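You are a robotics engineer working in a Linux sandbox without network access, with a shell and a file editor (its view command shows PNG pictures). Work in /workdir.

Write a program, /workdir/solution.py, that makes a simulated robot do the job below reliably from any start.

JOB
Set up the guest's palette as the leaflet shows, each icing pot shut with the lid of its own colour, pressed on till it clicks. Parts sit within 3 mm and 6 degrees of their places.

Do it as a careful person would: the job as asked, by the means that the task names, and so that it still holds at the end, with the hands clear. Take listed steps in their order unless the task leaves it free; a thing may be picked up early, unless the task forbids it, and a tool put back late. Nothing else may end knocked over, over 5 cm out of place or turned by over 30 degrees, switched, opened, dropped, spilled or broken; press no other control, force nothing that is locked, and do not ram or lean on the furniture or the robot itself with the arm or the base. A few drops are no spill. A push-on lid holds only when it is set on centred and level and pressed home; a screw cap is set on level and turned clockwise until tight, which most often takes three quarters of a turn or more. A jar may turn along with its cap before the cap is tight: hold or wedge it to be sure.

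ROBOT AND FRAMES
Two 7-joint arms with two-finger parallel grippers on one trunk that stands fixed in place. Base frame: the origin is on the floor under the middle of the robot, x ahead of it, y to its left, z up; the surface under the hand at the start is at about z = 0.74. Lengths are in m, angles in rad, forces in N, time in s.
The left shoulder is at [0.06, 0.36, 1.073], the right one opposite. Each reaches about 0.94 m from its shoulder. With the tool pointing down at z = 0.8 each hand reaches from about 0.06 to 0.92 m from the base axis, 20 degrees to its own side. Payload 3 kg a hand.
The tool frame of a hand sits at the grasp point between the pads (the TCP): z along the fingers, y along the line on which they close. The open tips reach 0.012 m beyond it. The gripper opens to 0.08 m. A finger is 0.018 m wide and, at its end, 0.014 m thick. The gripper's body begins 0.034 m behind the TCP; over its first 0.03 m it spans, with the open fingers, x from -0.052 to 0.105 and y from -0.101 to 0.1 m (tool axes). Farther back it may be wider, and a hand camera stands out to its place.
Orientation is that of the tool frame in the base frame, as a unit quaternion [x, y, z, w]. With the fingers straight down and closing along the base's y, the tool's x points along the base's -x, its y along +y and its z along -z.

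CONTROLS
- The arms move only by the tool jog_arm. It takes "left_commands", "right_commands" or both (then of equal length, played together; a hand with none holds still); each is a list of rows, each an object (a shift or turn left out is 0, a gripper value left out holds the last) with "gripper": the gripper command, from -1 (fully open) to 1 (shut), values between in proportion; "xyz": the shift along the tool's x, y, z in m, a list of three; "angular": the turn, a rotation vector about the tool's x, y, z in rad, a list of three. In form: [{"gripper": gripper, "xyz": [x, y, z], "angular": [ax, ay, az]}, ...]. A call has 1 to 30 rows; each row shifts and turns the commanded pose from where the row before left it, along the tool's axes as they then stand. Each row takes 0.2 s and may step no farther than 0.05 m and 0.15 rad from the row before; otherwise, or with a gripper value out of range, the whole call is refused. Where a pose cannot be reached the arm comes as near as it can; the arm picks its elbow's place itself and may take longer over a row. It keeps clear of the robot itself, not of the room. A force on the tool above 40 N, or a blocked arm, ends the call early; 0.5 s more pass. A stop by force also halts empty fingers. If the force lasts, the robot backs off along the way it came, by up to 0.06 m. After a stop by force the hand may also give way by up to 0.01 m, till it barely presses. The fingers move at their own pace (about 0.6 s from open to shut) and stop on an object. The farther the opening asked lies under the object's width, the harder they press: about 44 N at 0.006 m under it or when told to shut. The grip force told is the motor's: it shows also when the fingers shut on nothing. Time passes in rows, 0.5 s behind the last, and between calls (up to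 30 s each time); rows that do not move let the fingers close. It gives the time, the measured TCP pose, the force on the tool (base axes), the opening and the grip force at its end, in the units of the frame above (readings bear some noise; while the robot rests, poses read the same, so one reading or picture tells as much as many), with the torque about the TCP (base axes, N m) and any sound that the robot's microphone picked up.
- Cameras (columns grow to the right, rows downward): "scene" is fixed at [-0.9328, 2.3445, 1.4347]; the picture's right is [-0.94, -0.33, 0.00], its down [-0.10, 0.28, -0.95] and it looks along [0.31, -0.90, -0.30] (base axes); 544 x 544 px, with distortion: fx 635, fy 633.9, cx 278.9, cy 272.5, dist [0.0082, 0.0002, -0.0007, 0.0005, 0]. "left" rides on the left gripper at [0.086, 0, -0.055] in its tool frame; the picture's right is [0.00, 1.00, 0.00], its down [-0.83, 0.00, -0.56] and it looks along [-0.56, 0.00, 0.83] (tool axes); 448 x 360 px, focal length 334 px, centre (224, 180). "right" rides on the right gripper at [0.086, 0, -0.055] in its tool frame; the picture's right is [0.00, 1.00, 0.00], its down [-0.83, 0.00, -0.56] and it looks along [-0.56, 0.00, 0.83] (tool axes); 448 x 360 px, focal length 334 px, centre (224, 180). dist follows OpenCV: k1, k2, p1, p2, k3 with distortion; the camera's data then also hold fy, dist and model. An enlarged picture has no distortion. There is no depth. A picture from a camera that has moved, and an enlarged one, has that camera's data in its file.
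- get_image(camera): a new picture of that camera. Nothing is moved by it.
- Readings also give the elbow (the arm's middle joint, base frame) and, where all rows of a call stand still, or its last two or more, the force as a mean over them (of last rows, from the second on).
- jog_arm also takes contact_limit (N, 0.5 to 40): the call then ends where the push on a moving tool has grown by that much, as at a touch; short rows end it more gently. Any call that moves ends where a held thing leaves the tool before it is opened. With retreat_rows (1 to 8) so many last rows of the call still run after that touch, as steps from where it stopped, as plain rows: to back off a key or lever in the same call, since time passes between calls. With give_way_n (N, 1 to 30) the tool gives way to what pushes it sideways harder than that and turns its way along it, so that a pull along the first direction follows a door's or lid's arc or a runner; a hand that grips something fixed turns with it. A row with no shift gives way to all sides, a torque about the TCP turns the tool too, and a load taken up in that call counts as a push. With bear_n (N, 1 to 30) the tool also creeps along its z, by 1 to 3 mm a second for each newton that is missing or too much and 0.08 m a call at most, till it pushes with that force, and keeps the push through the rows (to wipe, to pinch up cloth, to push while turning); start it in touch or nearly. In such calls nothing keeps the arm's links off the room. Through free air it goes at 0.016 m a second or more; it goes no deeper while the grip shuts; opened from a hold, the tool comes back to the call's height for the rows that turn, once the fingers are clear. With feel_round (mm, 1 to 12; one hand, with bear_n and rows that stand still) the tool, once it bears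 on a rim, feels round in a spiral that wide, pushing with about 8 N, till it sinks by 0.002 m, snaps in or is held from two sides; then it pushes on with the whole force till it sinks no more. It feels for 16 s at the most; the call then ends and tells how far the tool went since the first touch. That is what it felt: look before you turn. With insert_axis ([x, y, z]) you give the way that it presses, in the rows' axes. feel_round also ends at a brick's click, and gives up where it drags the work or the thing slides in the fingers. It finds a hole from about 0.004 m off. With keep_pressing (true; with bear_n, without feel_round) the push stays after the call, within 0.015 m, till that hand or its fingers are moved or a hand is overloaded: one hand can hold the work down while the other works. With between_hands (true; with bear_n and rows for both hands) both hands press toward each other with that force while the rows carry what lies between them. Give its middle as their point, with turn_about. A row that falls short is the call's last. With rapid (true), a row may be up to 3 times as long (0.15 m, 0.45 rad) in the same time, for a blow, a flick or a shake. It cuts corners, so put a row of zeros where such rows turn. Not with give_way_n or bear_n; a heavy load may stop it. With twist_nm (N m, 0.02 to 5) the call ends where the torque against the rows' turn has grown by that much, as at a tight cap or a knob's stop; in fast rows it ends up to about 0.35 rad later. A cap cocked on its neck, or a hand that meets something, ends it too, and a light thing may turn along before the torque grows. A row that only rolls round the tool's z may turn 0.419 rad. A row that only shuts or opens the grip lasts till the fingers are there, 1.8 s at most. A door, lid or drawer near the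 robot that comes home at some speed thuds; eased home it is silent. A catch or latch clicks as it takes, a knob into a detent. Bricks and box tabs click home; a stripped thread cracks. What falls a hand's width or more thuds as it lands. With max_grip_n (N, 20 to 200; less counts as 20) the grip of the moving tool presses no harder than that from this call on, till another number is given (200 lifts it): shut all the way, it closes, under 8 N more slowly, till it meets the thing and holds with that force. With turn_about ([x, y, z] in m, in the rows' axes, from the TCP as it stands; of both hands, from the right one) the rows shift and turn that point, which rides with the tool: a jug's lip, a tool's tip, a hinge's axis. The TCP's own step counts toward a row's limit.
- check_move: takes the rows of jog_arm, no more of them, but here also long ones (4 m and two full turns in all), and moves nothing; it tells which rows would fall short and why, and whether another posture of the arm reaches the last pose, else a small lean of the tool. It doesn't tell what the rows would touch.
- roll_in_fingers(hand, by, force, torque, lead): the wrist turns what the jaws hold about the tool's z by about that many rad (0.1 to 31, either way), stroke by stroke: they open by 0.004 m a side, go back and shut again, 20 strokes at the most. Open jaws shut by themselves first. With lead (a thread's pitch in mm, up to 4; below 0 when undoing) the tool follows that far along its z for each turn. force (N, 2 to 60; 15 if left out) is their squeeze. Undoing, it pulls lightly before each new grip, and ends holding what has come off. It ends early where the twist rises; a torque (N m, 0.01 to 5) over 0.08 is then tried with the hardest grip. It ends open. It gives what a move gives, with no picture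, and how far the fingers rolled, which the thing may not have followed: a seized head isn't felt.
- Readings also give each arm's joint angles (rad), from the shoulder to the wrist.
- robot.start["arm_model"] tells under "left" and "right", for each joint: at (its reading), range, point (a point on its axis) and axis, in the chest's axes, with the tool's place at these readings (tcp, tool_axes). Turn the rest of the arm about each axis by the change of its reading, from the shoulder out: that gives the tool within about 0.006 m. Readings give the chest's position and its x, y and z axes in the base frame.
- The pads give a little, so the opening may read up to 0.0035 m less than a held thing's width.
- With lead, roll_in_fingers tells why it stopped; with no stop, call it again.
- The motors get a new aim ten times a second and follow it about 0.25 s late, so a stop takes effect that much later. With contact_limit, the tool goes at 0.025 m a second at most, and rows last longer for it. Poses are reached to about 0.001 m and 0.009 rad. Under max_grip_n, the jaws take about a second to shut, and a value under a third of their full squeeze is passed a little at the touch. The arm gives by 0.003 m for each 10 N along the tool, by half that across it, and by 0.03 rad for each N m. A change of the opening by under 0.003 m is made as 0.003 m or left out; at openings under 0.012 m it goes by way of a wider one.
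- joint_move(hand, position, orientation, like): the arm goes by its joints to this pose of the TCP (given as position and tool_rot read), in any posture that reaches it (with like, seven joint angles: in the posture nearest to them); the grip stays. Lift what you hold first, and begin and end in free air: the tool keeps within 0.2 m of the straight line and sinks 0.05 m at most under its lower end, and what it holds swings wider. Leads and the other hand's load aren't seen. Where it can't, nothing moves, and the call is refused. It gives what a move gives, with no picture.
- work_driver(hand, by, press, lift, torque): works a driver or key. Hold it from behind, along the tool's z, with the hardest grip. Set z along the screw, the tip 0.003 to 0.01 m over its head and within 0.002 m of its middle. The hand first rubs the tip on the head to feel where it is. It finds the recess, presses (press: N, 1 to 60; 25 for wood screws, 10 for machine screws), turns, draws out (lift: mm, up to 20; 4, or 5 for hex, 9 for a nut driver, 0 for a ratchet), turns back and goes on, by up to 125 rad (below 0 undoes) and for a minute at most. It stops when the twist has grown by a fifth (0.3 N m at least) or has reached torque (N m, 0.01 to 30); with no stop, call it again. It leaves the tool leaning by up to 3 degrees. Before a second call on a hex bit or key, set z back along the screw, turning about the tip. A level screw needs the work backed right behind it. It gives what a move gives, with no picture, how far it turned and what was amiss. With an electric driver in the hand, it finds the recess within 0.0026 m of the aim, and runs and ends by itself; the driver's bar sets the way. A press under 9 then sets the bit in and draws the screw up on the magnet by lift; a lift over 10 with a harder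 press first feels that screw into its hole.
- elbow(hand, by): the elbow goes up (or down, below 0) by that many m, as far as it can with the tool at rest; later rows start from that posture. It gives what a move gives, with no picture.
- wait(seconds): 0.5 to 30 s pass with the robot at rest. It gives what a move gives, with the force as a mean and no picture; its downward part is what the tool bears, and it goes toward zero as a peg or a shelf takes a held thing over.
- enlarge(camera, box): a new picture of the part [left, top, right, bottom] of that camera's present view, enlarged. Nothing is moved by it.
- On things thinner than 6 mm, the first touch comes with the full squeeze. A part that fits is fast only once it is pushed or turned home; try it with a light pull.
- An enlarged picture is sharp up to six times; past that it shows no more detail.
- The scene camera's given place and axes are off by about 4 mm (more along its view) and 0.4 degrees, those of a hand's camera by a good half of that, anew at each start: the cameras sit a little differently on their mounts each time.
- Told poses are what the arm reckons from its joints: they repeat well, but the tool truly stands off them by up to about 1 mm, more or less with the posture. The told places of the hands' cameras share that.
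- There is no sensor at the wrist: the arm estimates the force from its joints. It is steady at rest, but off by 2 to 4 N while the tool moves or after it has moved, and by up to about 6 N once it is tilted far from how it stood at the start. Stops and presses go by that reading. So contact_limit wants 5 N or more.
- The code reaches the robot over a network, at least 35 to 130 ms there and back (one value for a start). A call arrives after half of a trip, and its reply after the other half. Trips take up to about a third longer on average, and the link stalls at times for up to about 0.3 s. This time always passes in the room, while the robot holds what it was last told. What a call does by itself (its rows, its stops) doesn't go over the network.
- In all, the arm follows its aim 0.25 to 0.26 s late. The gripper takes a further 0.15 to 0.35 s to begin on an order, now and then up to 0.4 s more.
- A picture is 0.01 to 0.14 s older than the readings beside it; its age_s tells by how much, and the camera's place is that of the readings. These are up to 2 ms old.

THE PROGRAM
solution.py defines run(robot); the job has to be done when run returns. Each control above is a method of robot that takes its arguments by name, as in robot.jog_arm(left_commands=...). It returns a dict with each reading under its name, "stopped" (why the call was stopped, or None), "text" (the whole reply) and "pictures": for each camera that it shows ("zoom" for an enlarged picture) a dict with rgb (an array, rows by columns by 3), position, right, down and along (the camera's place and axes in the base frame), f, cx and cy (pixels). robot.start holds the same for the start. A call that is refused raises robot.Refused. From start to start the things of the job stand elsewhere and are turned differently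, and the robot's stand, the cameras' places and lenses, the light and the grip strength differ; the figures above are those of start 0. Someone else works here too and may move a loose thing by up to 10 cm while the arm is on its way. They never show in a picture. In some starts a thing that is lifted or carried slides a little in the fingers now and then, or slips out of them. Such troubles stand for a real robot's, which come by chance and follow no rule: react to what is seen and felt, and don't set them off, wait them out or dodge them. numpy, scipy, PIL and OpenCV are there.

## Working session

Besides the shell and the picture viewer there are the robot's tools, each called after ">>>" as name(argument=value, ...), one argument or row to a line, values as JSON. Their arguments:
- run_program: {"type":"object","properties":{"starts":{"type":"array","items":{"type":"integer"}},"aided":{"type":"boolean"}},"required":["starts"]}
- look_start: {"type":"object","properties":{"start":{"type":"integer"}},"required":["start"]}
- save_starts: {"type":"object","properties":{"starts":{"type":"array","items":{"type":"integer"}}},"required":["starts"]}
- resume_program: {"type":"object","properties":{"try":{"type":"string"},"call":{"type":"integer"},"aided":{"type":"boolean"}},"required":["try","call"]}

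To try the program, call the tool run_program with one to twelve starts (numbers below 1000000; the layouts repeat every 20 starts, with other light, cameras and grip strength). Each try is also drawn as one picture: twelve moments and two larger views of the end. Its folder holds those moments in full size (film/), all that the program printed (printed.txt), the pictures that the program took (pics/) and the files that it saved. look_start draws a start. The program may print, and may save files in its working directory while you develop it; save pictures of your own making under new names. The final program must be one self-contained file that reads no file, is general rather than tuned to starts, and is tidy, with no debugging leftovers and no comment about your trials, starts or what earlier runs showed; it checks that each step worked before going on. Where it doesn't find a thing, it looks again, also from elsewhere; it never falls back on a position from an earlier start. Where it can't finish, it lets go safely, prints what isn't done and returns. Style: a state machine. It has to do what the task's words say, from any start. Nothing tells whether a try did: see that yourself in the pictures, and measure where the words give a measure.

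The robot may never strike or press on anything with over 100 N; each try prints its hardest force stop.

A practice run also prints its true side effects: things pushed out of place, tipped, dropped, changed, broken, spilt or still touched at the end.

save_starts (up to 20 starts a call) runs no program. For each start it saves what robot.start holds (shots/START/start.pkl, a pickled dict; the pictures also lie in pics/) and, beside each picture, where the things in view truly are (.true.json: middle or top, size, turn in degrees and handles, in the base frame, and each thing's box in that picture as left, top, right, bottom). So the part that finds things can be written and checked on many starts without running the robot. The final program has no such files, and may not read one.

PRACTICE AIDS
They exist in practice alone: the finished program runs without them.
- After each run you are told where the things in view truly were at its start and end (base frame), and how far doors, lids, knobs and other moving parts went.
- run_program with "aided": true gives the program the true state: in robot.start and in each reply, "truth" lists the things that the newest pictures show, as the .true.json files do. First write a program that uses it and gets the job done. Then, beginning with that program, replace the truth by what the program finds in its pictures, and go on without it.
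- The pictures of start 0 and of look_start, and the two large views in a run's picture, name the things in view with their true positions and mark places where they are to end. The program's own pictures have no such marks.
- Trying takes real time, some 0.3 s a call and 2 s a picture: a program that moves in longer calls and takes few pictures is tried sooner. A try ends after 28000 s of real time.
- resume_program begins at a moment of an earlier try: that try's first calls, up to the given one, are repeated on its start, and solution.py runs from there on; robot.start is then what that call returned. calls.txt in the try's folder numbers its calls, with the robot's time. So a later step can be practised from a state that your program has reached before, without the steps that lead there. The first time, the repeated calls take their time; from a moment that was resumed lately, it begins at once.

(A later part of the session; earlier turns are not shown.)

>>> run_program(
  starts=[210,211,212,213,214,215,216,217,218,219],
)

```text
start 210: the program ran to its end; ended at 771 s after 586 calls; force stops 0; side effects: none; picture: runs/034_start210/film.png
truly, at the start (base frame, m): welled palette middle [0.47, 0.005, 0.757], turned -90.0 degrees; icing pot middle [0.494, 0.221, 0.757], turned 109.0 degrees; icing pot middle [0.297, 0.092, 0.757], turned 150.0 degrees; icing pot middle [0.334, 0.202, 0.757], turned -80.0 degrees; icing pot middle [0.736, 0.259, 0.757], turned 136.0 degrees; icing pot middle [0.399, 0.205, 0.757], turned -171.0 degrees; sprinkle shaker middle [0.579, 0.199, 0.77], turned 122.0 degrees; sprinkle shaker middle [0.673, 0.286, 0.77], turned -179.0 degrees; round brush middle [0.559, -0.205, 0.813], turned -92.0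 degrees; flat brush middle [0.557, -0.257, 0.806], turned -92.0 degrees; pot lid middle [0.306, -0.003, 0.745], turned 59.0 degrees; pot lid middle [0.596, -0.331, 0.745], turned -137.0 degrees; pot lid middle [0.299, -0.113, 0.745], turned 46.0 degrees; gable biscuit middle [0.613, -0.46, 0.807], turned -90.0 degrees; brush block middle [0.558, -0.231, 0.756], turned -92.0 degrees; gable biscuit middle [0.571, -0.46, 0.807], turned -90.0 degrees
truly, at the end (base frame, m): welled palette middle [0.472, 0.005, 0.757], turned -90.0 degrees; icing pot middle [0.552, -0.022, 0.76], turned 109.0 degrees; icing pot middle [0.53, -0.08, 0.76], turned 150.0 degrees; icing pot middle [0.48, -0.115, 0.76], turned -80.0 degrees; icing pot middle [0.424, -0.093, 0.76], turned 0.0 degrees; sprinkle shaker middle [0.489, -0.036, 0.773], turned 122.0 degrees; sprinkle shaker middle [0.442, -0.01, 0.773], turned -148.0 degrees; round brush middle [0.409, 0.082, 0.812], turned -92.0 degrees; flat brush middle [0.439, 0.121, 0.806], turned -89.0 degrees; pot lid middle [0.552, -0.022, 0.775], turned 60.0 degrees; pot lid middle [0.53, -0.08, 0.775], turned 159.0 degrees; pot lid middle [0.48, -0.115, 0.775], turned -32.0 degrees; pot lid middle [0.424, -0.093, 0.775], turned 99.0 degrees; pot lid middle [0.395, -0.038, 0.775], turned 47.0 degrees; pot lid middle [0.389, 0.025, 0.775], turned -5.0 degrees; roof biscuit middle [0.325, -0.461, 0.744], turned -88.0 degrees
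The green pot is in place.
The pink pot is in place.
The yellow pot is in place.
The teal pot is in place.
The orange pot is in place.
The purple pot is in place.
The teal lid is in place.
The orange lid is in place.
The purple lid is in place.
The green lid is in place.
The pink lid is in place.
The yellow lid is in place.
The white shaker is in place.
The black shaker is in place.
The red brush is in place.
The blue brush is in place.
The palette is set up.

start 211: the program ran to its end; ended at 751 s after 597 calls; force stops 0; side effects: none; picture: runs/034_start211/film.png
truly, at the start (base frame, m): welled palette middle [0.47, -0.095, 0.757], turned -90.0 degrees; icing pot middle [0.317, -0.008, 0.757], turned -85.0 degrees; icing pot middle [0.303, -0.071, 0.757], turned 131.0 degrees; icing pot middle [0.356, 0.111, 0.757], turned -160.0 degrees; icing pot middle [0.582, 0.168, 0.757], turned -127.0 degrees; icing pot middle [0.628, 0.047, 0.757], turned 86.0 degrees; icing pot middle [0.288, 0.082, 0.757], turned -113.0 degrees; sprinkle shaker middle [0.662, -0.122, 0.77], turned -42.0 degrees; sprinkle shaker middle [0.724, 0.095, 0.77], turned -142.0 degrees; round brush middle [0.64, -0.313, 0.813], turned -111.0 degrees; flat brush middle [0.621, -0.362, 0.806], turned -111.0 degrees; pot lid middle [0.503, -0.388, 0.745], turned -118.0 degrees; pot lid middle [0.454, -0.309, 0.745], turned -155.0 degrees; pot lid middle [0.354, -0.294, 0.745], turned 21.0 degrees; gable biscuit middle [0.571, -0.56, 0.807], turned -90.0 degrees; wall biscuit middle [0.487, -0.56, 0.778], turned -90.0 degrees
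truly, at the end (base frame, m): welled palette middle [0.472, -0.093, 0.757], turned -90.0 degrees; icing pot middle [0.553, -0.119, 0.76], turned -108.0 degrees; icing pot middle [0.531, -0.178, 0.76], turned 131.0 degrees; icing pot middle [0.481, -0.212, 0.76], turned -168.0 degrees; icing pot middle [0.425, -0.19, 0.76], turned -143.0 degrees; icing pot middle [0.395, -0.135, 0.76], turned 86.0 degrees; icing pot middle [0.39, -0.073, 0.76], turned -113.0 degrees; sprinkle shaker middle [0.49, -0.132, 0.773], turned -64.0 degrees; sprinkle shaker middle [0.442, -0.107, 0.773], turned -120.0 degrees; round brush middle [0.409, -0.015, 0.812], turned -103.0 degrees; flat brush middle [0.439, 0.024, 0.806], turned -89.0 degrees; pot lid middle [0.553, -0.119, 0.775], turned -156.0 degrees; pot lid middle [0.531, -0.178, 0.775], turned -120.0 degrees; pot lid middle [0.481, -0.212, 0.775], turned 131.0 degrees; pot lid middle [0.425, -0.19, 0.775], turned 137.0 degrees; pot lid middle [0.395, -0.135, 0.775], turned 51.0 degrees
The green pot is in place.
The pink pot is in place.
The yellow pot has slipped out of the fingers.
The yellow pot is in place.
The teal pot is in place.
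The orange pot is in place.
The purple pot is in place.
The teal lid is in place.
The orange lid is in place.
The purple lid is in place.
The green lid is in place.
The pink lid is in place.
The yellow lid is in place.
The white shaker is in place.
The black shaker is in place.
The red brush is in place.
The blue brush is in place.
The palette is set up.

start 212: the program ran to its end; ended at 797 s after 587 calls; force stops 0; side effects: none; picture: runs/034_start212/film.png
truly, at the start (base frame, m): welled palette middle [0.488, 0.008, 0.757], turned -87.0 degrees; icing pot middle [0.316, 0.224, 0.757], turned 5.0 degrees; icing pot middle [0.303, 0.023, 0.757], turned 114.0 degrees; icing pot middle [0.576, 0.212, 0.757], turned 72.0 degrees; icing pot middle [0.503, 0.237, 0.757], turned 32.0 degrees; icing pot middle [0.427, 0.271, 0.757], turned 148.0 degrees; sprinkle shaker middle [0.357, 0.299, 0.77], turned 75.0 degrees; sprinkle shaker middle [0.576, 0.28, 0.77], turned -10.0 degrees; round brush middle [0.567, -0.211, 0.813], turned -104.0 degrees; flat brush middle [0.554, -0.262, 0.806], turned -104.0 degrees; pot lid middle [0.354, -0.274, 0.745], turned 83.0 degrees; pot lid middle [0.353, -0.341, 0.745], turned -87.0 degrees; pot lid middle [0.428, -0.211, 0.745], turned 94.0 degrees; pot lid middle [0.313, -0.134, 0.745], turned 7.0 degrees; pot lid middle [0.439, -0.348, 0.745], turned -98.0 degrees; pot lid middle [0.282, -0.257, 0.745], turned 174.0 degrees
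truly, at the end (base frame, m): welled palette middle [0.49, 0.009, 0.757], turned -87.0 degrees; icing pot middle [0.571, -0.014, 0.76], turned 0.0 degrees; icing pot middle [0.552, -0.073, 0.76], turned 109.0 degrees; icing pot middle [0.503, -0.111, 0.76], turned 67.0 degrees; icing pot middle [0.446, -0.091, 0.76], turned -70.0 degrees; icing pot middle [0.414, -0.038, 0.76], turned 34.0 degrees; sprinkle shaker middle [0.509, -0.029, 0.773], turned 70.0 degrees; sprinkle shaker middle [0.461, -0.006, 0.773], turned 0.0 degrees; round brush middle [0.424, 0.084, 0.812], turned -101.0 degrees; flat brush middle [0.452, 0.124, 0.806], turned -87.0 degrees; pot lid middle [0.571, -0.014, 0.775], turned 86.0 degrees; pot lid middle [0.552, -0.073, 0.775], turned -93.0 degrees; pot lid middle [0.503, -0.111, 0.775], turned 75.0 degrees; pot lid middle [0.446, -0.091, 0.775], turned 55.0 degrees; pot lid middle [0.414, -0.038, 0.775], turned -111.0 degrees; roof biscuit middle [0.325, -0.461, 0.744], turned -88.0 degrees
The green pot is in place.
The pink pot is in place.
The yellow pot is in place.
The teal pot is in place.
The orange pot is in place.
The purple pot is in place.
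The teal lid is in place.
The orange lid is in place.
The purple lid is in place.
The green lid is in place.
The pink lid is in place.
The yellow lid is in place.
The white shaker is in place.
The black shaker is in place.
The red brush is in place.
The blue brush is in place.
The palette is set up.

start 213: the program ran to its end; ended at 768 s after 589 calls; force stops 0; side effects: none; picture: runs/034_start213/film.png
truly, at the start (base frame, m): welled palette middle [0.47, -0.095, 0.757], turned -90.0 degrees; icing pot middle [0.375, 0.132, 0.757], turned -82.0 degrees; icing pot middle [0.685, 0.179, 0.757], turned 42.0 degrees; icing pot middle [0.538, 0.102, 0.757], turned -84.0 degrees; icing pot middle [0.298, 0.094, 0.757], turned -62.0 degrees; icing pot middle [0.657, -0.084, 0.757], turned 89.0 degrees; icing pot middle [0.272, -0.115, 0.757], turned 143.0 degrees; sprinkle shaker middle [0.658, 0.062, 0.77], turned 109.0 degrees; sprinkle shaker middle [0.477, 0.135, 0.77], turned -128.0 degrees; round brush middle [0.616, -0.298, 0.813], turned -101.0 degrees; flat brush middle [0.607, -0.35, 0.806], turned -101.0 degrees; pot lid middle [0.31, -0.298, 0.745], turned -56.0 degrees; pot lid middle [0.31, -0.21, 0.745], turned -115.0 degrees; pot lid middle [0.3, -0.382, 0.745], turned -111.0 degrees; pot lid middle [0.504, -0.378, 0.745], turned 114.0 degrees; pot lid middle [0.386, -0.291, 0.745], turned 13.0 degrees
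truly, at the end (base frame, m): welled palette middle [0.474, -0.097, 0.757], turned -90.0 degrees; icing pot middle [0.554, -0.124, 0.76], turned -83.0 degrees; icing pot middle [0.531, -0.183, 0.76], turned 5.0 degrees; icing pot middle [0.481, -0.218, 0.76], turned -77.0 degrees; icing pot middle [0.425, -0.194, 0.76], turned -61.0 degrees; icing pot middle [0.396, -0.139, 0.76], turned 72.0 degrees; icing pot middle [0.391, -0.076, 0.76], turned 142.0 degrees; sprinkle shaker middle [0.491, -0.136, 0.773], turned 87.0 degrees; sprinkle shaker middle [0.444, -0.11, 0.773], turned -173.0 degrees; round brush middle [0.412, -0.018, 0.812], turned -93.0 degrees; flat brush middle [0.441, 0.02, 0.806], turned -90.0 degrees; pot lid middle [0.554, -0.124, 0.775], turned -56.0 degrees; pot lid middle [0.531, -0.183, 0.775], turned -108.0 degrees; pot lid middle [0.481, -0.218, 0.775], turned -111.0 degrees; pot lid middle [0.425, -0.194, 0.775], turned 108.0 degrees; pot lid middle [0.396, -0.139, 0.775], turned 42.0 degrees
The green pot is in place.
The pink pot is in place.
The yellow pot is in place.
The teal pot has slipped out of the fingers.
The teal pot is in place.
The orange pot is in place.
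The purple pot is in place.
The teal lid is in place.
The orange lid is in place.
The purple lid is in place.
The green lid is in place.
The pink lid is in place.
The yellow lid is in place.
The white shaker is in place.
The black shaker is in place.
The red brush is in place.
The blue brush is in place.
The palette is set up.

start 214: the program ran to its end; ended at 731 s after 565 calls; force stops 0; side effects: none; picture: runs/034_start214/film.png
truly, at the start (base frame, m): welled palette middle [0.52, 0.005, 0.757], turned -90.0 degrees; icing pot middle [0.453, 0.276, 0.757], turned -127.0 degrees; icing pot middle [0.347, 0.159, 0.757], turned 174.0 degrees; icing pot middle [0.433, 0.208, 0.757], turned -179.0 degrees; icing pot middle [0.373, 0.27, 0.757], turned 1.0 degrees; icing pot middle [0.652, 0.286, 0.757], turned 171.0 degrees; icing pot middle [0.594, 0.196, 0.757], turned -81.0 degrees; sprinkle shaker middle [0.592, 0.27, 0.77], turned 166.0 degrees; sprinkle shaker middle [0.517, 0.269, 0.77], turned -96.0 degrees; round brush middle [0.611, -0.195, 0.813], turned -88.0 degrees; flat brush middle [0.612, -0.247, 0.806], turned -88.0 degrees; pot lid middle [0.371, -0.19, 0.745], turned -99.0 degrees; pot lid middle [0.427, -0.326, 0.745], turned 20.0 degrees; pot lid middle [0.356, -0.074, 0.745], turned -116.0 degrees; pot lid middle [0.719, -0.275, 0.745], turned -88.0 degrees; pot lid middle [0.341, 0.048, 0.745], turned -113.0 degrees
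truly, at the end (base frame, m): welled palette middle [0.521, 0.006, 0.757], turned -90.0 degrees; icing pot middle [0.602, -0.02, 0.76], turned -126.0 degrees; icing pot middle [0.579, -0.079, 0.76], turned 173.0 degrees; icing pot middle [0.53, -0.115, 0.76], turned -179.0 degrees; icing pot middle [0.473, -0.092, 0.76], turned 2.0 degrees; icing pot middle [0.438, 0.026, 0.76], turned -80.0 degrees; sprinkle shaker middle [0.538, -0.034, 0.773], turned 166.0 degrees; sprinkle shaker middle [0.491, -0.009, 0.773], turned -88.0 degrees; round brush middle [0.458, 0.083, 0.812], turned -87.0 degrees; flat brush middle [0.487, 0.123, 0.806], turned -89.0 degrees; pot lid middle [0.602, -0.02, 0.775], turned -98.0 degrees; pot lid middle [0.579, -0.079, 0.775], turned 34.0 degrees; pot lid middle [0.53, -0.115, 0.775], turned -146.0 degrees; pot lid middle [0.473, -0.092, 0.775], turned -118.0 degrees; pot lid middle [0.444, -0.037, 0.775], turned -150.0 degrees; pot lid middle [0.438, 0.026, 0.775], turned -88.0 degrees
The green pot is in place.
The pink pot is in place.
The yellow pot is in place.
The teal pot is in place.
The orange pot is in place.
The purple pot is in place.
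The teal lid is in place.
The orange lid is in place.
The purple lid is in place.
The green lid is in place.
The pink lid is in place.
The yellow lid is in place.
The white shaker is in place.
The black shaker is in place.
The red brush is in place.
The blue brush is in place.
The palette is set up.

start 215: the program ran to its end; ended at 710 s after 566 calls; force stops 0; side effects: none; picture: runs/034_start215/film.png
truly, at the start (base frame, m): welled palette middle [0.52, 0.005, 0.757], turned -90.0 degrees; icing pot middle [0.379, 0.199, 0.757], turned -70.0 degrees; icing pot middle [0.349, 0.088, 0.757], turned -97.0 degrees; icing pot middle [0.677, 0.121, 0.757], turned 147.0 degrees; icing pot middle [0.399, 0.284, 0.757], turned -104.0 degrees; icing pot middle [0.495, 0.244, 0.757], turned 157.0 degrees; icing pot middle [0.582, 0.275, 0.757], turned 79.0 degrees; sprinkle shaker middle [0.58, 0.215, 0.77], turned -9.0 degrees; sprinkle shaker middle [0.662, 0.204, 0.77], turned -166.0 degrees; round brush middle [0.637, -0.192, 0.813], turned -83.0 degrees; flat brush middle [0.643, -0.244, 0.806], turned -83.0 degrees; pot lid middle [0.413, -0.3, 0.745], turned 108.0 degrees; pot lid middle [0.509, -0.281, 0.745], turned -149.0 degrees; pot lid middle [0.73, -0.219, 0.745], turned -112.0 degrees; pot lid middle [0.4, -0.205, 0.745], turned 46.0 degrees; pot lid middle [0.335, -0.126, 0.745], turned 179.0 degrees
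truly, at the end (base frame, m): welled palette middle [0.521, 0.005, 0.757], turned -90.0 degrees; icing pot middle [0.601, -0.022, 0.76], turned -68.0 degrees; icing pot middle [0.579, -0.081, 0.76], turned -105.0 degrees; icing pot middle [0.53, -0.115, 0.76], turned 124.0 degrees; icing pot middle [0.472, -0.093, 0.76], turned -103.0 degrees; icing pot middle [0.439, 0.026, 0.76], turned 78.0 degrees; sprinkle shaker middle [0.539, -0.035, 0.773], turned -9.0 degrees; sprinkle shaker middle [0.492, -0.009, 0.773], turned -151.0 degrees; round brush middle [0.458, 0.083, 0.812], turned -75.0 degrees; flat brush middle [0.488, 0.122, 0.806], turned -88.0 degrees; pot lid middle [0.601, -0.022, 0.775], turned 110.0 degrees; pot lid middle [0.579, -0.081, 0.775], turned -150.0 degrees; pot lid middle [0.53, -0.115, 0.775], turned -142.0 degrees; pot lid middle [0.472, -0.093, 0.775], turned 71.0 degrees; pot lid middle [0.443, -0.039, 0.775], turned 46.0 degrees; pot lid middle [0.439, 0.026, 0.775], turned 178.0 degrees
The green pot is in place.
The pink pot is in place.
The yellow pot is in place.
The teal pot is in place.
The orange pot is in place.
The purple pot is in place.
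The teal lid is in place.
The orange lid is in place.
The purple lid is in place.
The green lid is in place.
The pink lid is in place.
The yellow lid is in place.
The white shaker is in place.
The black shaker is in place.
The red brush is in place.
The blue brush is in place.
The palette is set up.

start 216: the program ran to its end; ended at 816 s after 626 calls; force stops 0; side effects: none; picture: runs/034_start216/film.png
truly, at the start (base frame, m): welled palette middle [0.641, -0.007, 0.757], turned -91.0 degrees; icing pot middle [0.597, 0.287, 0.757], turned -155.0 degrees; icing pot middle [0.487, 0.23, 0.757], turned 29.0 degrees; icing pot middle [0.665, 0.218, 0.757], turned 27.0 degrees; icing pot middle [0.431, 0.071, 0.757], turned -142.0 degrees; icing pot middle [0.789, 0.217, 0.757], turned -53.0 degrees; icing pot middle [0.892, 0.206, 0.757], turned -133.0 degrees; sprinkle shaker middle [0.459, 0.169, 0.77], turned -77.0 degrees; sprinkle shaker middle [0.575, 0.202, 0.77], turned 65.0 degrees; round brush middle [0.71, -0.215, 0.813], turned -91.0 degrees; flat brush middle [0.708, -0.267, 0.806], turned -91.0 degrees; pot lid middle [0.586, -0.222, 0.745], turned -95.0 degrees; pot lid middle [0.708, -0.342, 0.745], turned -26.0 degrees; pot lid middle [0.628, -0.344, 0.745], turned 75.0 degrees; pot lid middle [0.476, -0.01, 0.745], turned -90.0 degrees; pot lid middle [0.445, -0.112, 0.745], turned -154.0 degrees
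truly, at the end (base frame, m): welled palette middle [0.644, -0.007, 0.757], turned -90.0 degrees; icing pot middle [0.725, -0.034, 0.76], turned 146.0 degrees; icing pot middle [0.702, -0.093, 0.76], turned 29.0 degrees; icing pot middle [0.652, -0.128, 0.76], turned 33.0 degrees; icing pot middle [0.595, -0.105, 0.76], turned -136.0 degrees; icing pot middle [0.562, 0.013, 0.76], turned -142.0 degrees; sprinkle shaker middle [0.661, -0.047, 0.773], turned -78.0 degrees; sprinkle shaker middle [0.615, -0.021, 0.773], turned 79.0 degrees; round brush middle [0.581, 0.071, 0.812], turned -92.0 degrees; flat brush middle [0.612, 0.11, 0.806], turned -89.0 degrees; pot lid middle [0.725, -0.034, 0.775], turned -41.0 degrees; pot lid middle [0.702, -0.093, 0.775], turned -96.0 degrees; pot lid middle [0.652, -0.128, 0.775], turned 41.0 degrees; pot lid middle [0.595, -0.105, 0.775], turned 127.0 degrees; pot lid middle [0.567, -0.05, 0.775], turned -106.0 degrees; pot lid middle [0.562, 0.013, 0.775], turned -153.0 degrees
The green pot is in place.
The pink pot is in place.
The yellow pot is in place.
The teal pot is in place.
The orange pot is in place.
The purple pot is in place.
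The teal lid is in place.
The orange lid is in place.
The purple lid is in place.
The green lid is in place.
The pink lid is in place.
The yellow lid is in place.
The white shaker is in place.
The black shaker is in place.
The red brush is in place.
The blue brush is in place.
The palette is set up.

start 217: the program ran to its end; ended at 978 s after 707 calls; force stops 0; side effects: none; picture: runs/034_start217/film.png
truly, at the start (base frame, m): welled palette middle [0.52, 0.055, 0.757], turned -90.0 degrees; icing pot middle [0.354, 0.164, 0.757], turned -139.0 degrees; icing pot middle [0.672, 0.082, 0.757], turned 7.0 degrees; icing pot middle [0.513, 0.257, 0.757], turned 77.0 degrees; icing pot middle [0.436, 0.269, 0.757], turned 94.0 degrees; icing pot middle [0.345, 0.076, 0.757], turned -23.0 degrees; icing pot middle [0.447, 0.342, 0.757], turned 94.0 degrees; sprinkle shaker middle [0.623, 0.318, 0.77], turned -63.0 degrees; sprinkle shaker middle [0.717, 0.319, 0.77], turned -89.0 degrees; round brush middle [0.63, -0.138, 0.813], turned -90.0 degrees; flat brush middle [0.63, -0.19, 0.806], turned -90.0 degrees; pot lid middle [0.539, -0.165, 0.745], turned 21.0 degrees; pot lid middle [0.36, 0.006, 0.745], turned -93.0 degrees; pot lid middle [0.671, -0.296, 0.745], turned -66.0 degrees; pot lid middle [0.575, -0.277, 0.745], turned -130.0 degrees; pot lid middle [0.382, -0.158, 0.745], turned 56.0 degrees
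truly, at the end (base frame, m): welled palette middle [0.521, 0.055, 0.757], turned -90.0 degrees; icing pot middle [0.601, 0.028, 0.76], turned -136.0 degrees; icing pot middle [0.579, -0.03, 0.76], turned -16.0 degrees; icing pot middle [0.529, -0.066, 0.76], turned 70.0 degrees; icing pot middle [0.473, -0.043, 0.76], turned 102.0 degrees; icing pot middle [0.443, 0.012, 0.76], turned -2.0 degrees; icing pot middle [0.439, 0.076, 0.76], turned 94.0 degrees; sprinkle shaker middle [0.538, 0.015, 0.773], turned -64.0 degrees; sprinkle shaker middle [0.491, 0.042, 0.773], turned -101.0 degrees; round brush middle [0.459, 0.133, 0.812], turned -91.0 degrees; flat brush middle [0.488, 0.172, 0.806], turned -89.0 degrees; pot lid middle [0.601, 0.028, 0.775], turned 22.0 degrees; pot lid middle [0.579, -0.03, 0.775], turned -82.0 degrees; pot lid middle [0.529, -0.066, 0.775], turned -162.0 degrees; pot lid middle [0.473, -0.043, 0.775], turned -85.0 degrees; pot lid middle [0.443, 0.012, 0.775], turned 61.0 degrees
The green pot is in place.
The pink pot is in place.
The yellow pot is in place.
The teal pot is in place.
The orange pot is in place.
The purple pot is in place.
The teal lid is in place.
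The orange lid is in place.
The purple lid is in place.
The green lid is in place.
The pink lid is in place.
The yellow lid is in place.
The white shaker has slipped out of the fingers.
The white shaker is in place.
The black shaker is in place.
The red brush is in place.
The blue brush is in place.
The palette is set up.

start 218: the program ran to its end; ended at 739 s after 594 calls; force stops 0; side effects: none; picture: runs/034_start218/film.png
truly, at the start (base frame, m): welled palette middle [0.47, -0.094, 0.757], turned -90.0 degrees; icing pot middle [0.273, 0.144, 0.757], turned -118.0 degrees; icing pot middle [0.412, 0.106, 0.757], turned 78.0 degrees; icing pot middle [0.444, 0.19, 0.757], turned -65.0 degrees; icing pot middle [0.313, -0.009, 0.757], turned -89.0 degrees; icing pot middle [0.628, -0.113, 0.757], turned 153.0 degrees; icing pot middle [0.575, 0.112, 0.757], turned 153.0 degrees; sprinkle shaker middle [0.577, 0.218, 0.77], turned 118.0 degrees; sprinkle shaker middle [0.652, 0.157, 0.77], turned -172.0 degrees; round brush middle [0.575, -0.322, 0.813], turned -109.0 degrees; flat brush middle [0.558, -0.372, 0.806], turned -109.0 degrees; pot lid middle [0.446, -0.32, 0.745], turned 97.0 degrees; pot lid middle [0.415, -0.42, 0.745], turned 9.0 degrees; pot lid middle [0.359, -0.305, 0.745], turned 68.0 degrees; pot lid middle [0.299, -0.205, 0.745], turned -106.0 degrees; brush block middle [0.567, -0.347, 0.756], turned -109.0 degrees
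truly, at the end (base frame, m): welled palette middle [0.471, -0.091, 0.757], turned -90.0 degrees; icing pot middle [0.551, -0.117, 0.76], turned -126.0 degrees; icing pot middle [0.529, -0.177, 0.76], turned 77.0 degrees; icing pot middle [0.479, -0.212, 0.76], turned -67.0 degrees; icing pot middle [0.422, -0.188, 0.76], turned -113.0 degrees; sprinkle shaker middle [0.488, -0.131, 0.773], turned 118.0 degrees; sprinkle shaker middle [0.442, -0.105, 0.773], turned -158.0 degrees; round brush middle [0.409, -0.013, 0.812], turned -102.0 degrees; flat brush middle [0.439, 0.026, 0.806], turned -89.0 degrees; pot lid middle [0.551, -0.117, 0.775], turned 81.0 degrees; pot lid middle [0.529, -0.177, 0.775], turned 97.0 degrees; pot lid middle [0.479, -0.212, 0.775], turned 168.0 degrees; pot lid middle [0.422, -0.188, 0.775], turned -6.0 degrees; pot lid middle [0.393, -0.133, 0.775], turned 98.0 degrees; pot lid middle [0.389, -0.07, 0.775], turned -100.0 degrees; roof biscuit middle [0.325, -0.561, 0.744], turned -88.0 degrees
The green pot is in place.
The pink pot is in place.
The yellow pot is in place.
The teal pot is in place.
The orange pot is in place.
The purple pot is in place.
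The teal lid is in place.
The orange lid is in place.
The purple lid is in place.
The green lid is in place.
The pink lid is in place.
The yellow lid is in place.
The white shaker is in place.
The black shaker is in place.
The red brush is in place.
The blue brush is in place.
The palette is set up.

start 219: the program ran to its end; ended at 767 s after 604 calls; force stops 0; side effects: none; picture: runs/034_start219/film.png
truly, at the start (base frame, m): welled palette middle [0.62, 0.055, 0.757], turned -90.0 degrees; icing pot middle [0.603, 0.332, 0.757], turned 110.0 degrees; icing pot middle [0.446, 0.067, 0.757], turned 26.0 degrees; icing pot middle [0.769, 0.284, 0.757], turned 144.0 degrees; icing pot middle [0.439, 0.368, 0.757], turned -167.0 degrees; icing pot middle [0.788, 0.1, 0.757], turned -122.0 degrees; icing pot middle [0.453, 0.173, 0.757], turned 49.0 degrees; sprinkle shaker middle [0.465, 0.251, 0.77], turned -60.0 degrees; sprinkle shaker middle [0.687, 0.285, 0.77], turned -152.0 degrees; round brush middle [0.723, -0.2, 0.813], turned -84.0 degrees; flat brush middle [0.729, -0.252, 0.806], turned -84.0 degrees; pot lid middle [0.452, -0.296, 0.745], turned -3.0 degrees; pot lid middle [0.848, -0.229, 0.745], turned 116.0 degrees; pot lid middle [0.484, -0.155, 0.745], turned 124.0 degrees; pot lid middle [0.547, -0.257, 0.745], turned 113.0 degrees; pot lid middle [0.568, -0.172, 0.745], turned 40.0 degrees
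truly, at the end (base frame, m): welled palette middle [0.623, 0.054, 0.757], turned -90.0 degrees; icing pot middle [0.704, 0.029, 0.76], turned 111.0 degrees; icing pot middle [0.683, -0.031, 0.76], turned 41.0 degrees; icing pot middle [0.633, -0.066, 0.76], turned 146.0 degrees; icing pot middle [0.576, -0.044, 0.76], turned -174.0 degrees; icing pot middle [0.541, 0.073, 0.76], turned 49.0 degrees; sprinkle shaker middle [0.641, 0.014, 0.773], turned -59.0 degrees; sprinkle shaker middle [0.594, 0.04, 0.773], turned -144.0 degrees; round brush middle [0.56, 0.132, 0.812], turned -83.0 degrees; flat brush middle [0.59, 0.171, 0.806], turned 90.0 degrees; pot lid middle [0.704, 0.029, 0.775], turned -3.0 degrees; pot lid middle [0.683, -0.031, 0.775], turned 116.0 degrees; pot lid middle [0.633, -0.066, 0.775], turned 117.0 degrees; pot lid middle [0.576, -0.044, 0.775], turned 175.0 degrees; pot lid middle [0.547, 0.01, 0.775], turned 40.0 degrees; pot lid middle [0.541, 0.073, 0.775], turned 171.0 degrees
The green pot is in place.
The pink pot is in place.
The yellow pot is in place.
The teal pot is in place.
The orange pot is in place.
The purple pot is in place.
The teal lid is in place.
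The orange lid is in place.
The purple lid is no longer where it was.
The purple lid is in place.
The green lid is in place.
The pink lid is in place.
The yellow lid is in place.
The white shaker is in place.
The black shaker is in place.
The red brush is in place.
The blue brush is in place.
The palette is set up.
```

```bash
cd /workdir; cmp solution.py final_v2.py && echo same; cat endm.py; python endm.py 034; ls start0/pics; ls runs/034_start217 runs/034_start217/film; for s in runs/034_*; do echo $s $(grep -ci "snap\|click" $s/calls.txt); done
```

```text
same
import sys,glob,cv2,numpy as np
ims=[]
for d in sorted(sum((glob.glob(f'runs/{a}*') for a in sys.argv[1:]),[])):
    p=sorted(glob.glob(d+'/pics/*.png'),key=lambda f:int(f.split('/')[-1].split('_')[0]))[-2]
    im=cv2.imread(p)[10:330,40:408].copy(); cv2.putText(im,d.split('start')[1],(5,22),0,.8,(0,0,255),2); ims.append(im)
while len(ims)%4: ims.append(np.zeros_like(ims[0]))
cv2.imwrite('v/end.png',np.vstack([np.hstack(ims[i:i+4]) for i in range(0,len(ims),4)]))
000_left.json
000_left.png
000_right.json
000_right.png
000_scene.json
000_scene.png
runs/034_start217:
calls.txt
film
film.png
pics
printed.txt
solution.py

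runs/034_start217/film:
00_0s.png
01_36s.png
02_77s.png
03_113s.png
04_176s.png
05_247s.png
06_307s.png
07_432s.png
08_593s.png
09_739s.png
10_866s.png
11_978s.png
runs/034_start210 0
runs/034_start211 0
runs/034_start212 0
runs/034_start213 0
runs/034_start214 0
runs/034_start215 0
runs/034_start216 0
runs/034_start217 0
runs/034_start218 0
runs/034_start219 0
```

View /workdir/v/end.png

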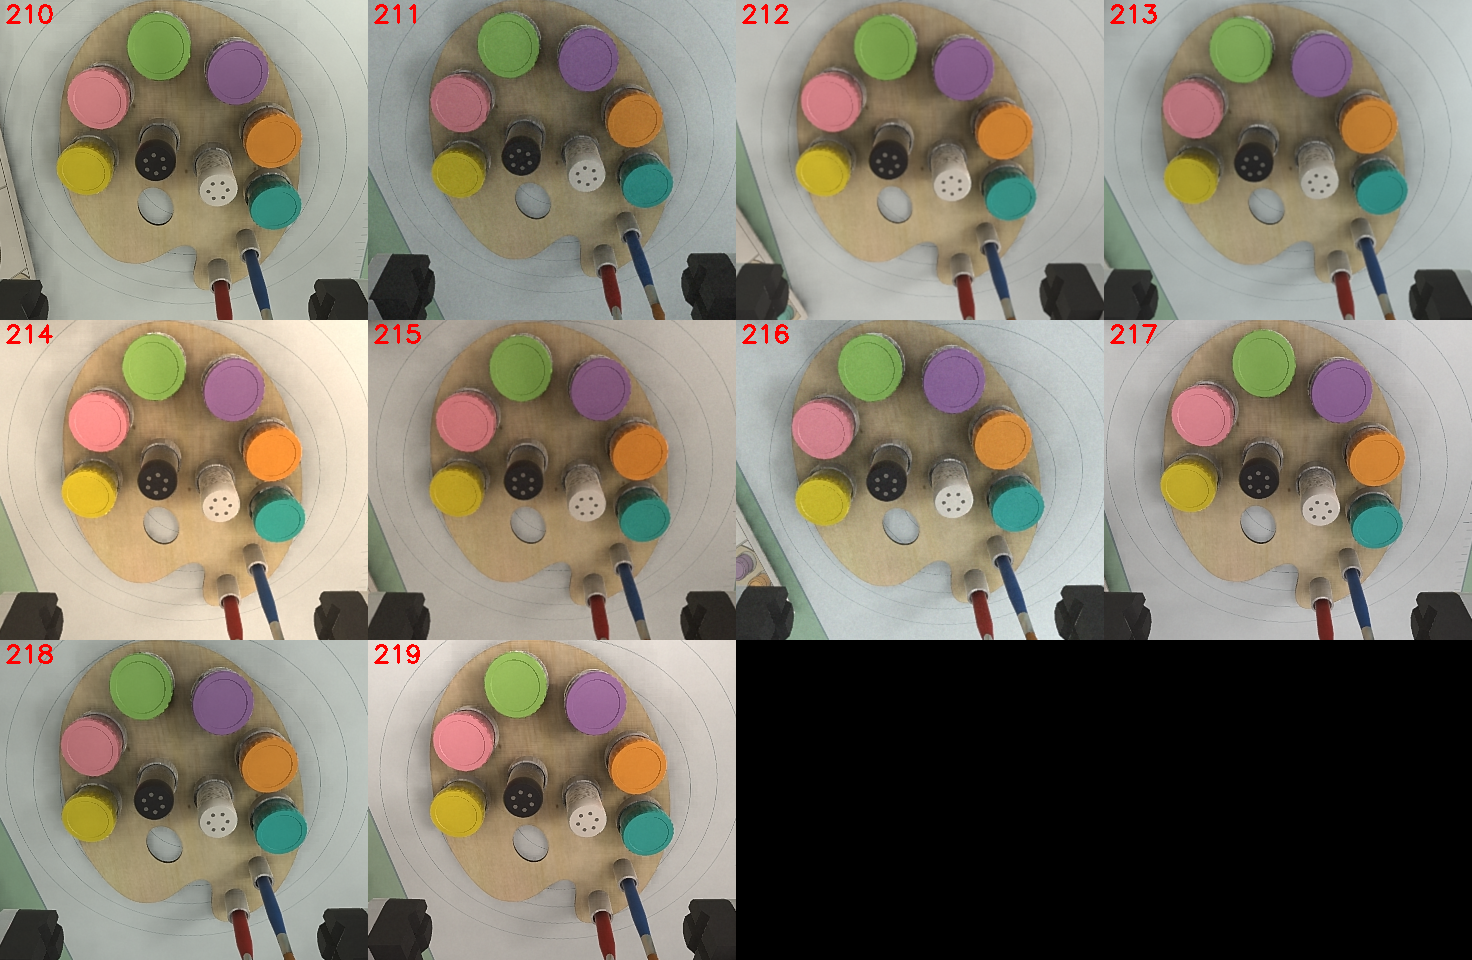

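View /workdir/runs/034_start217/film.png

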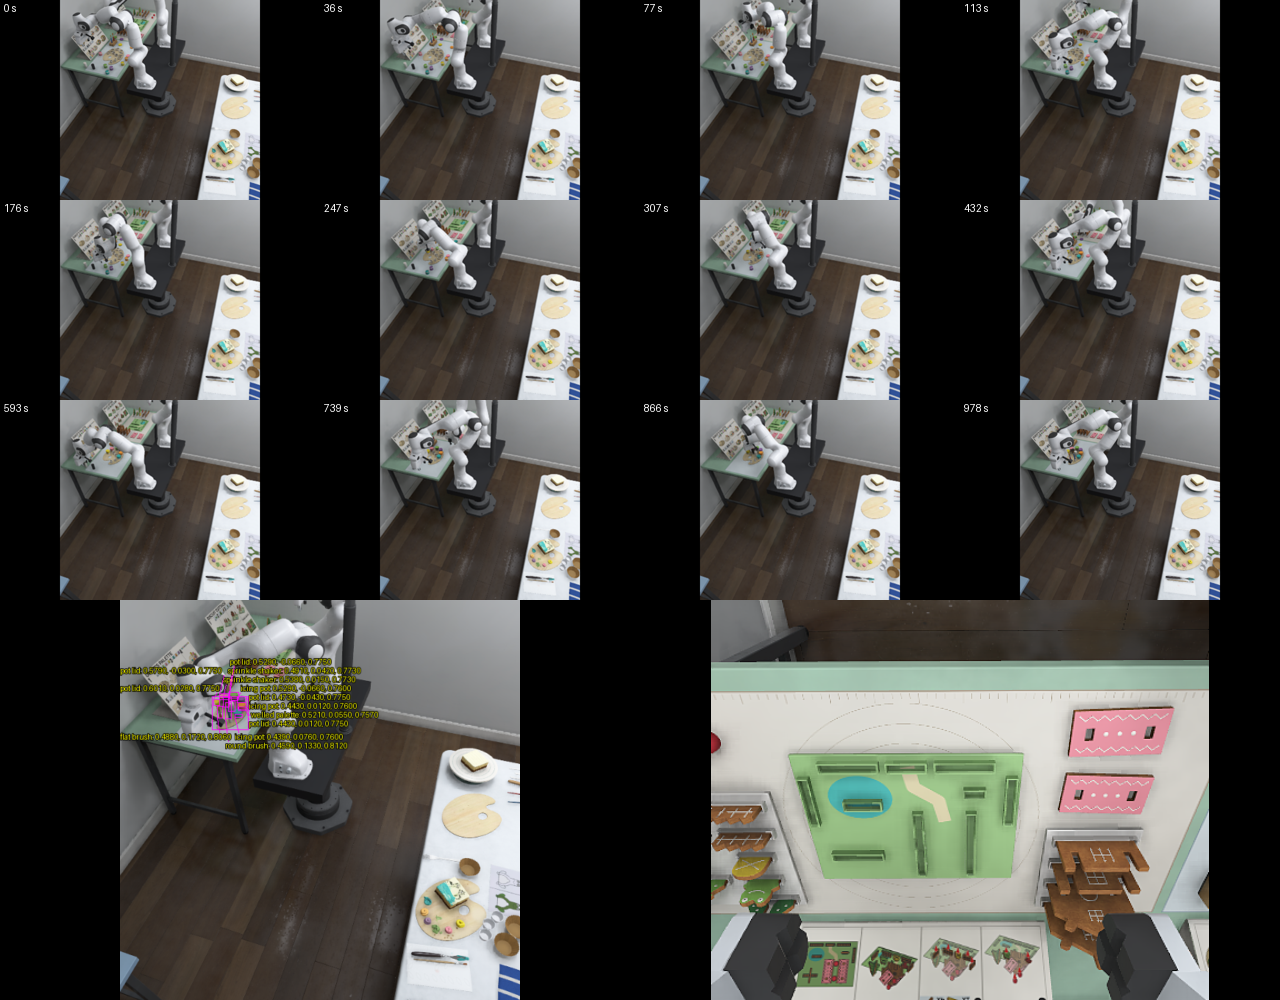

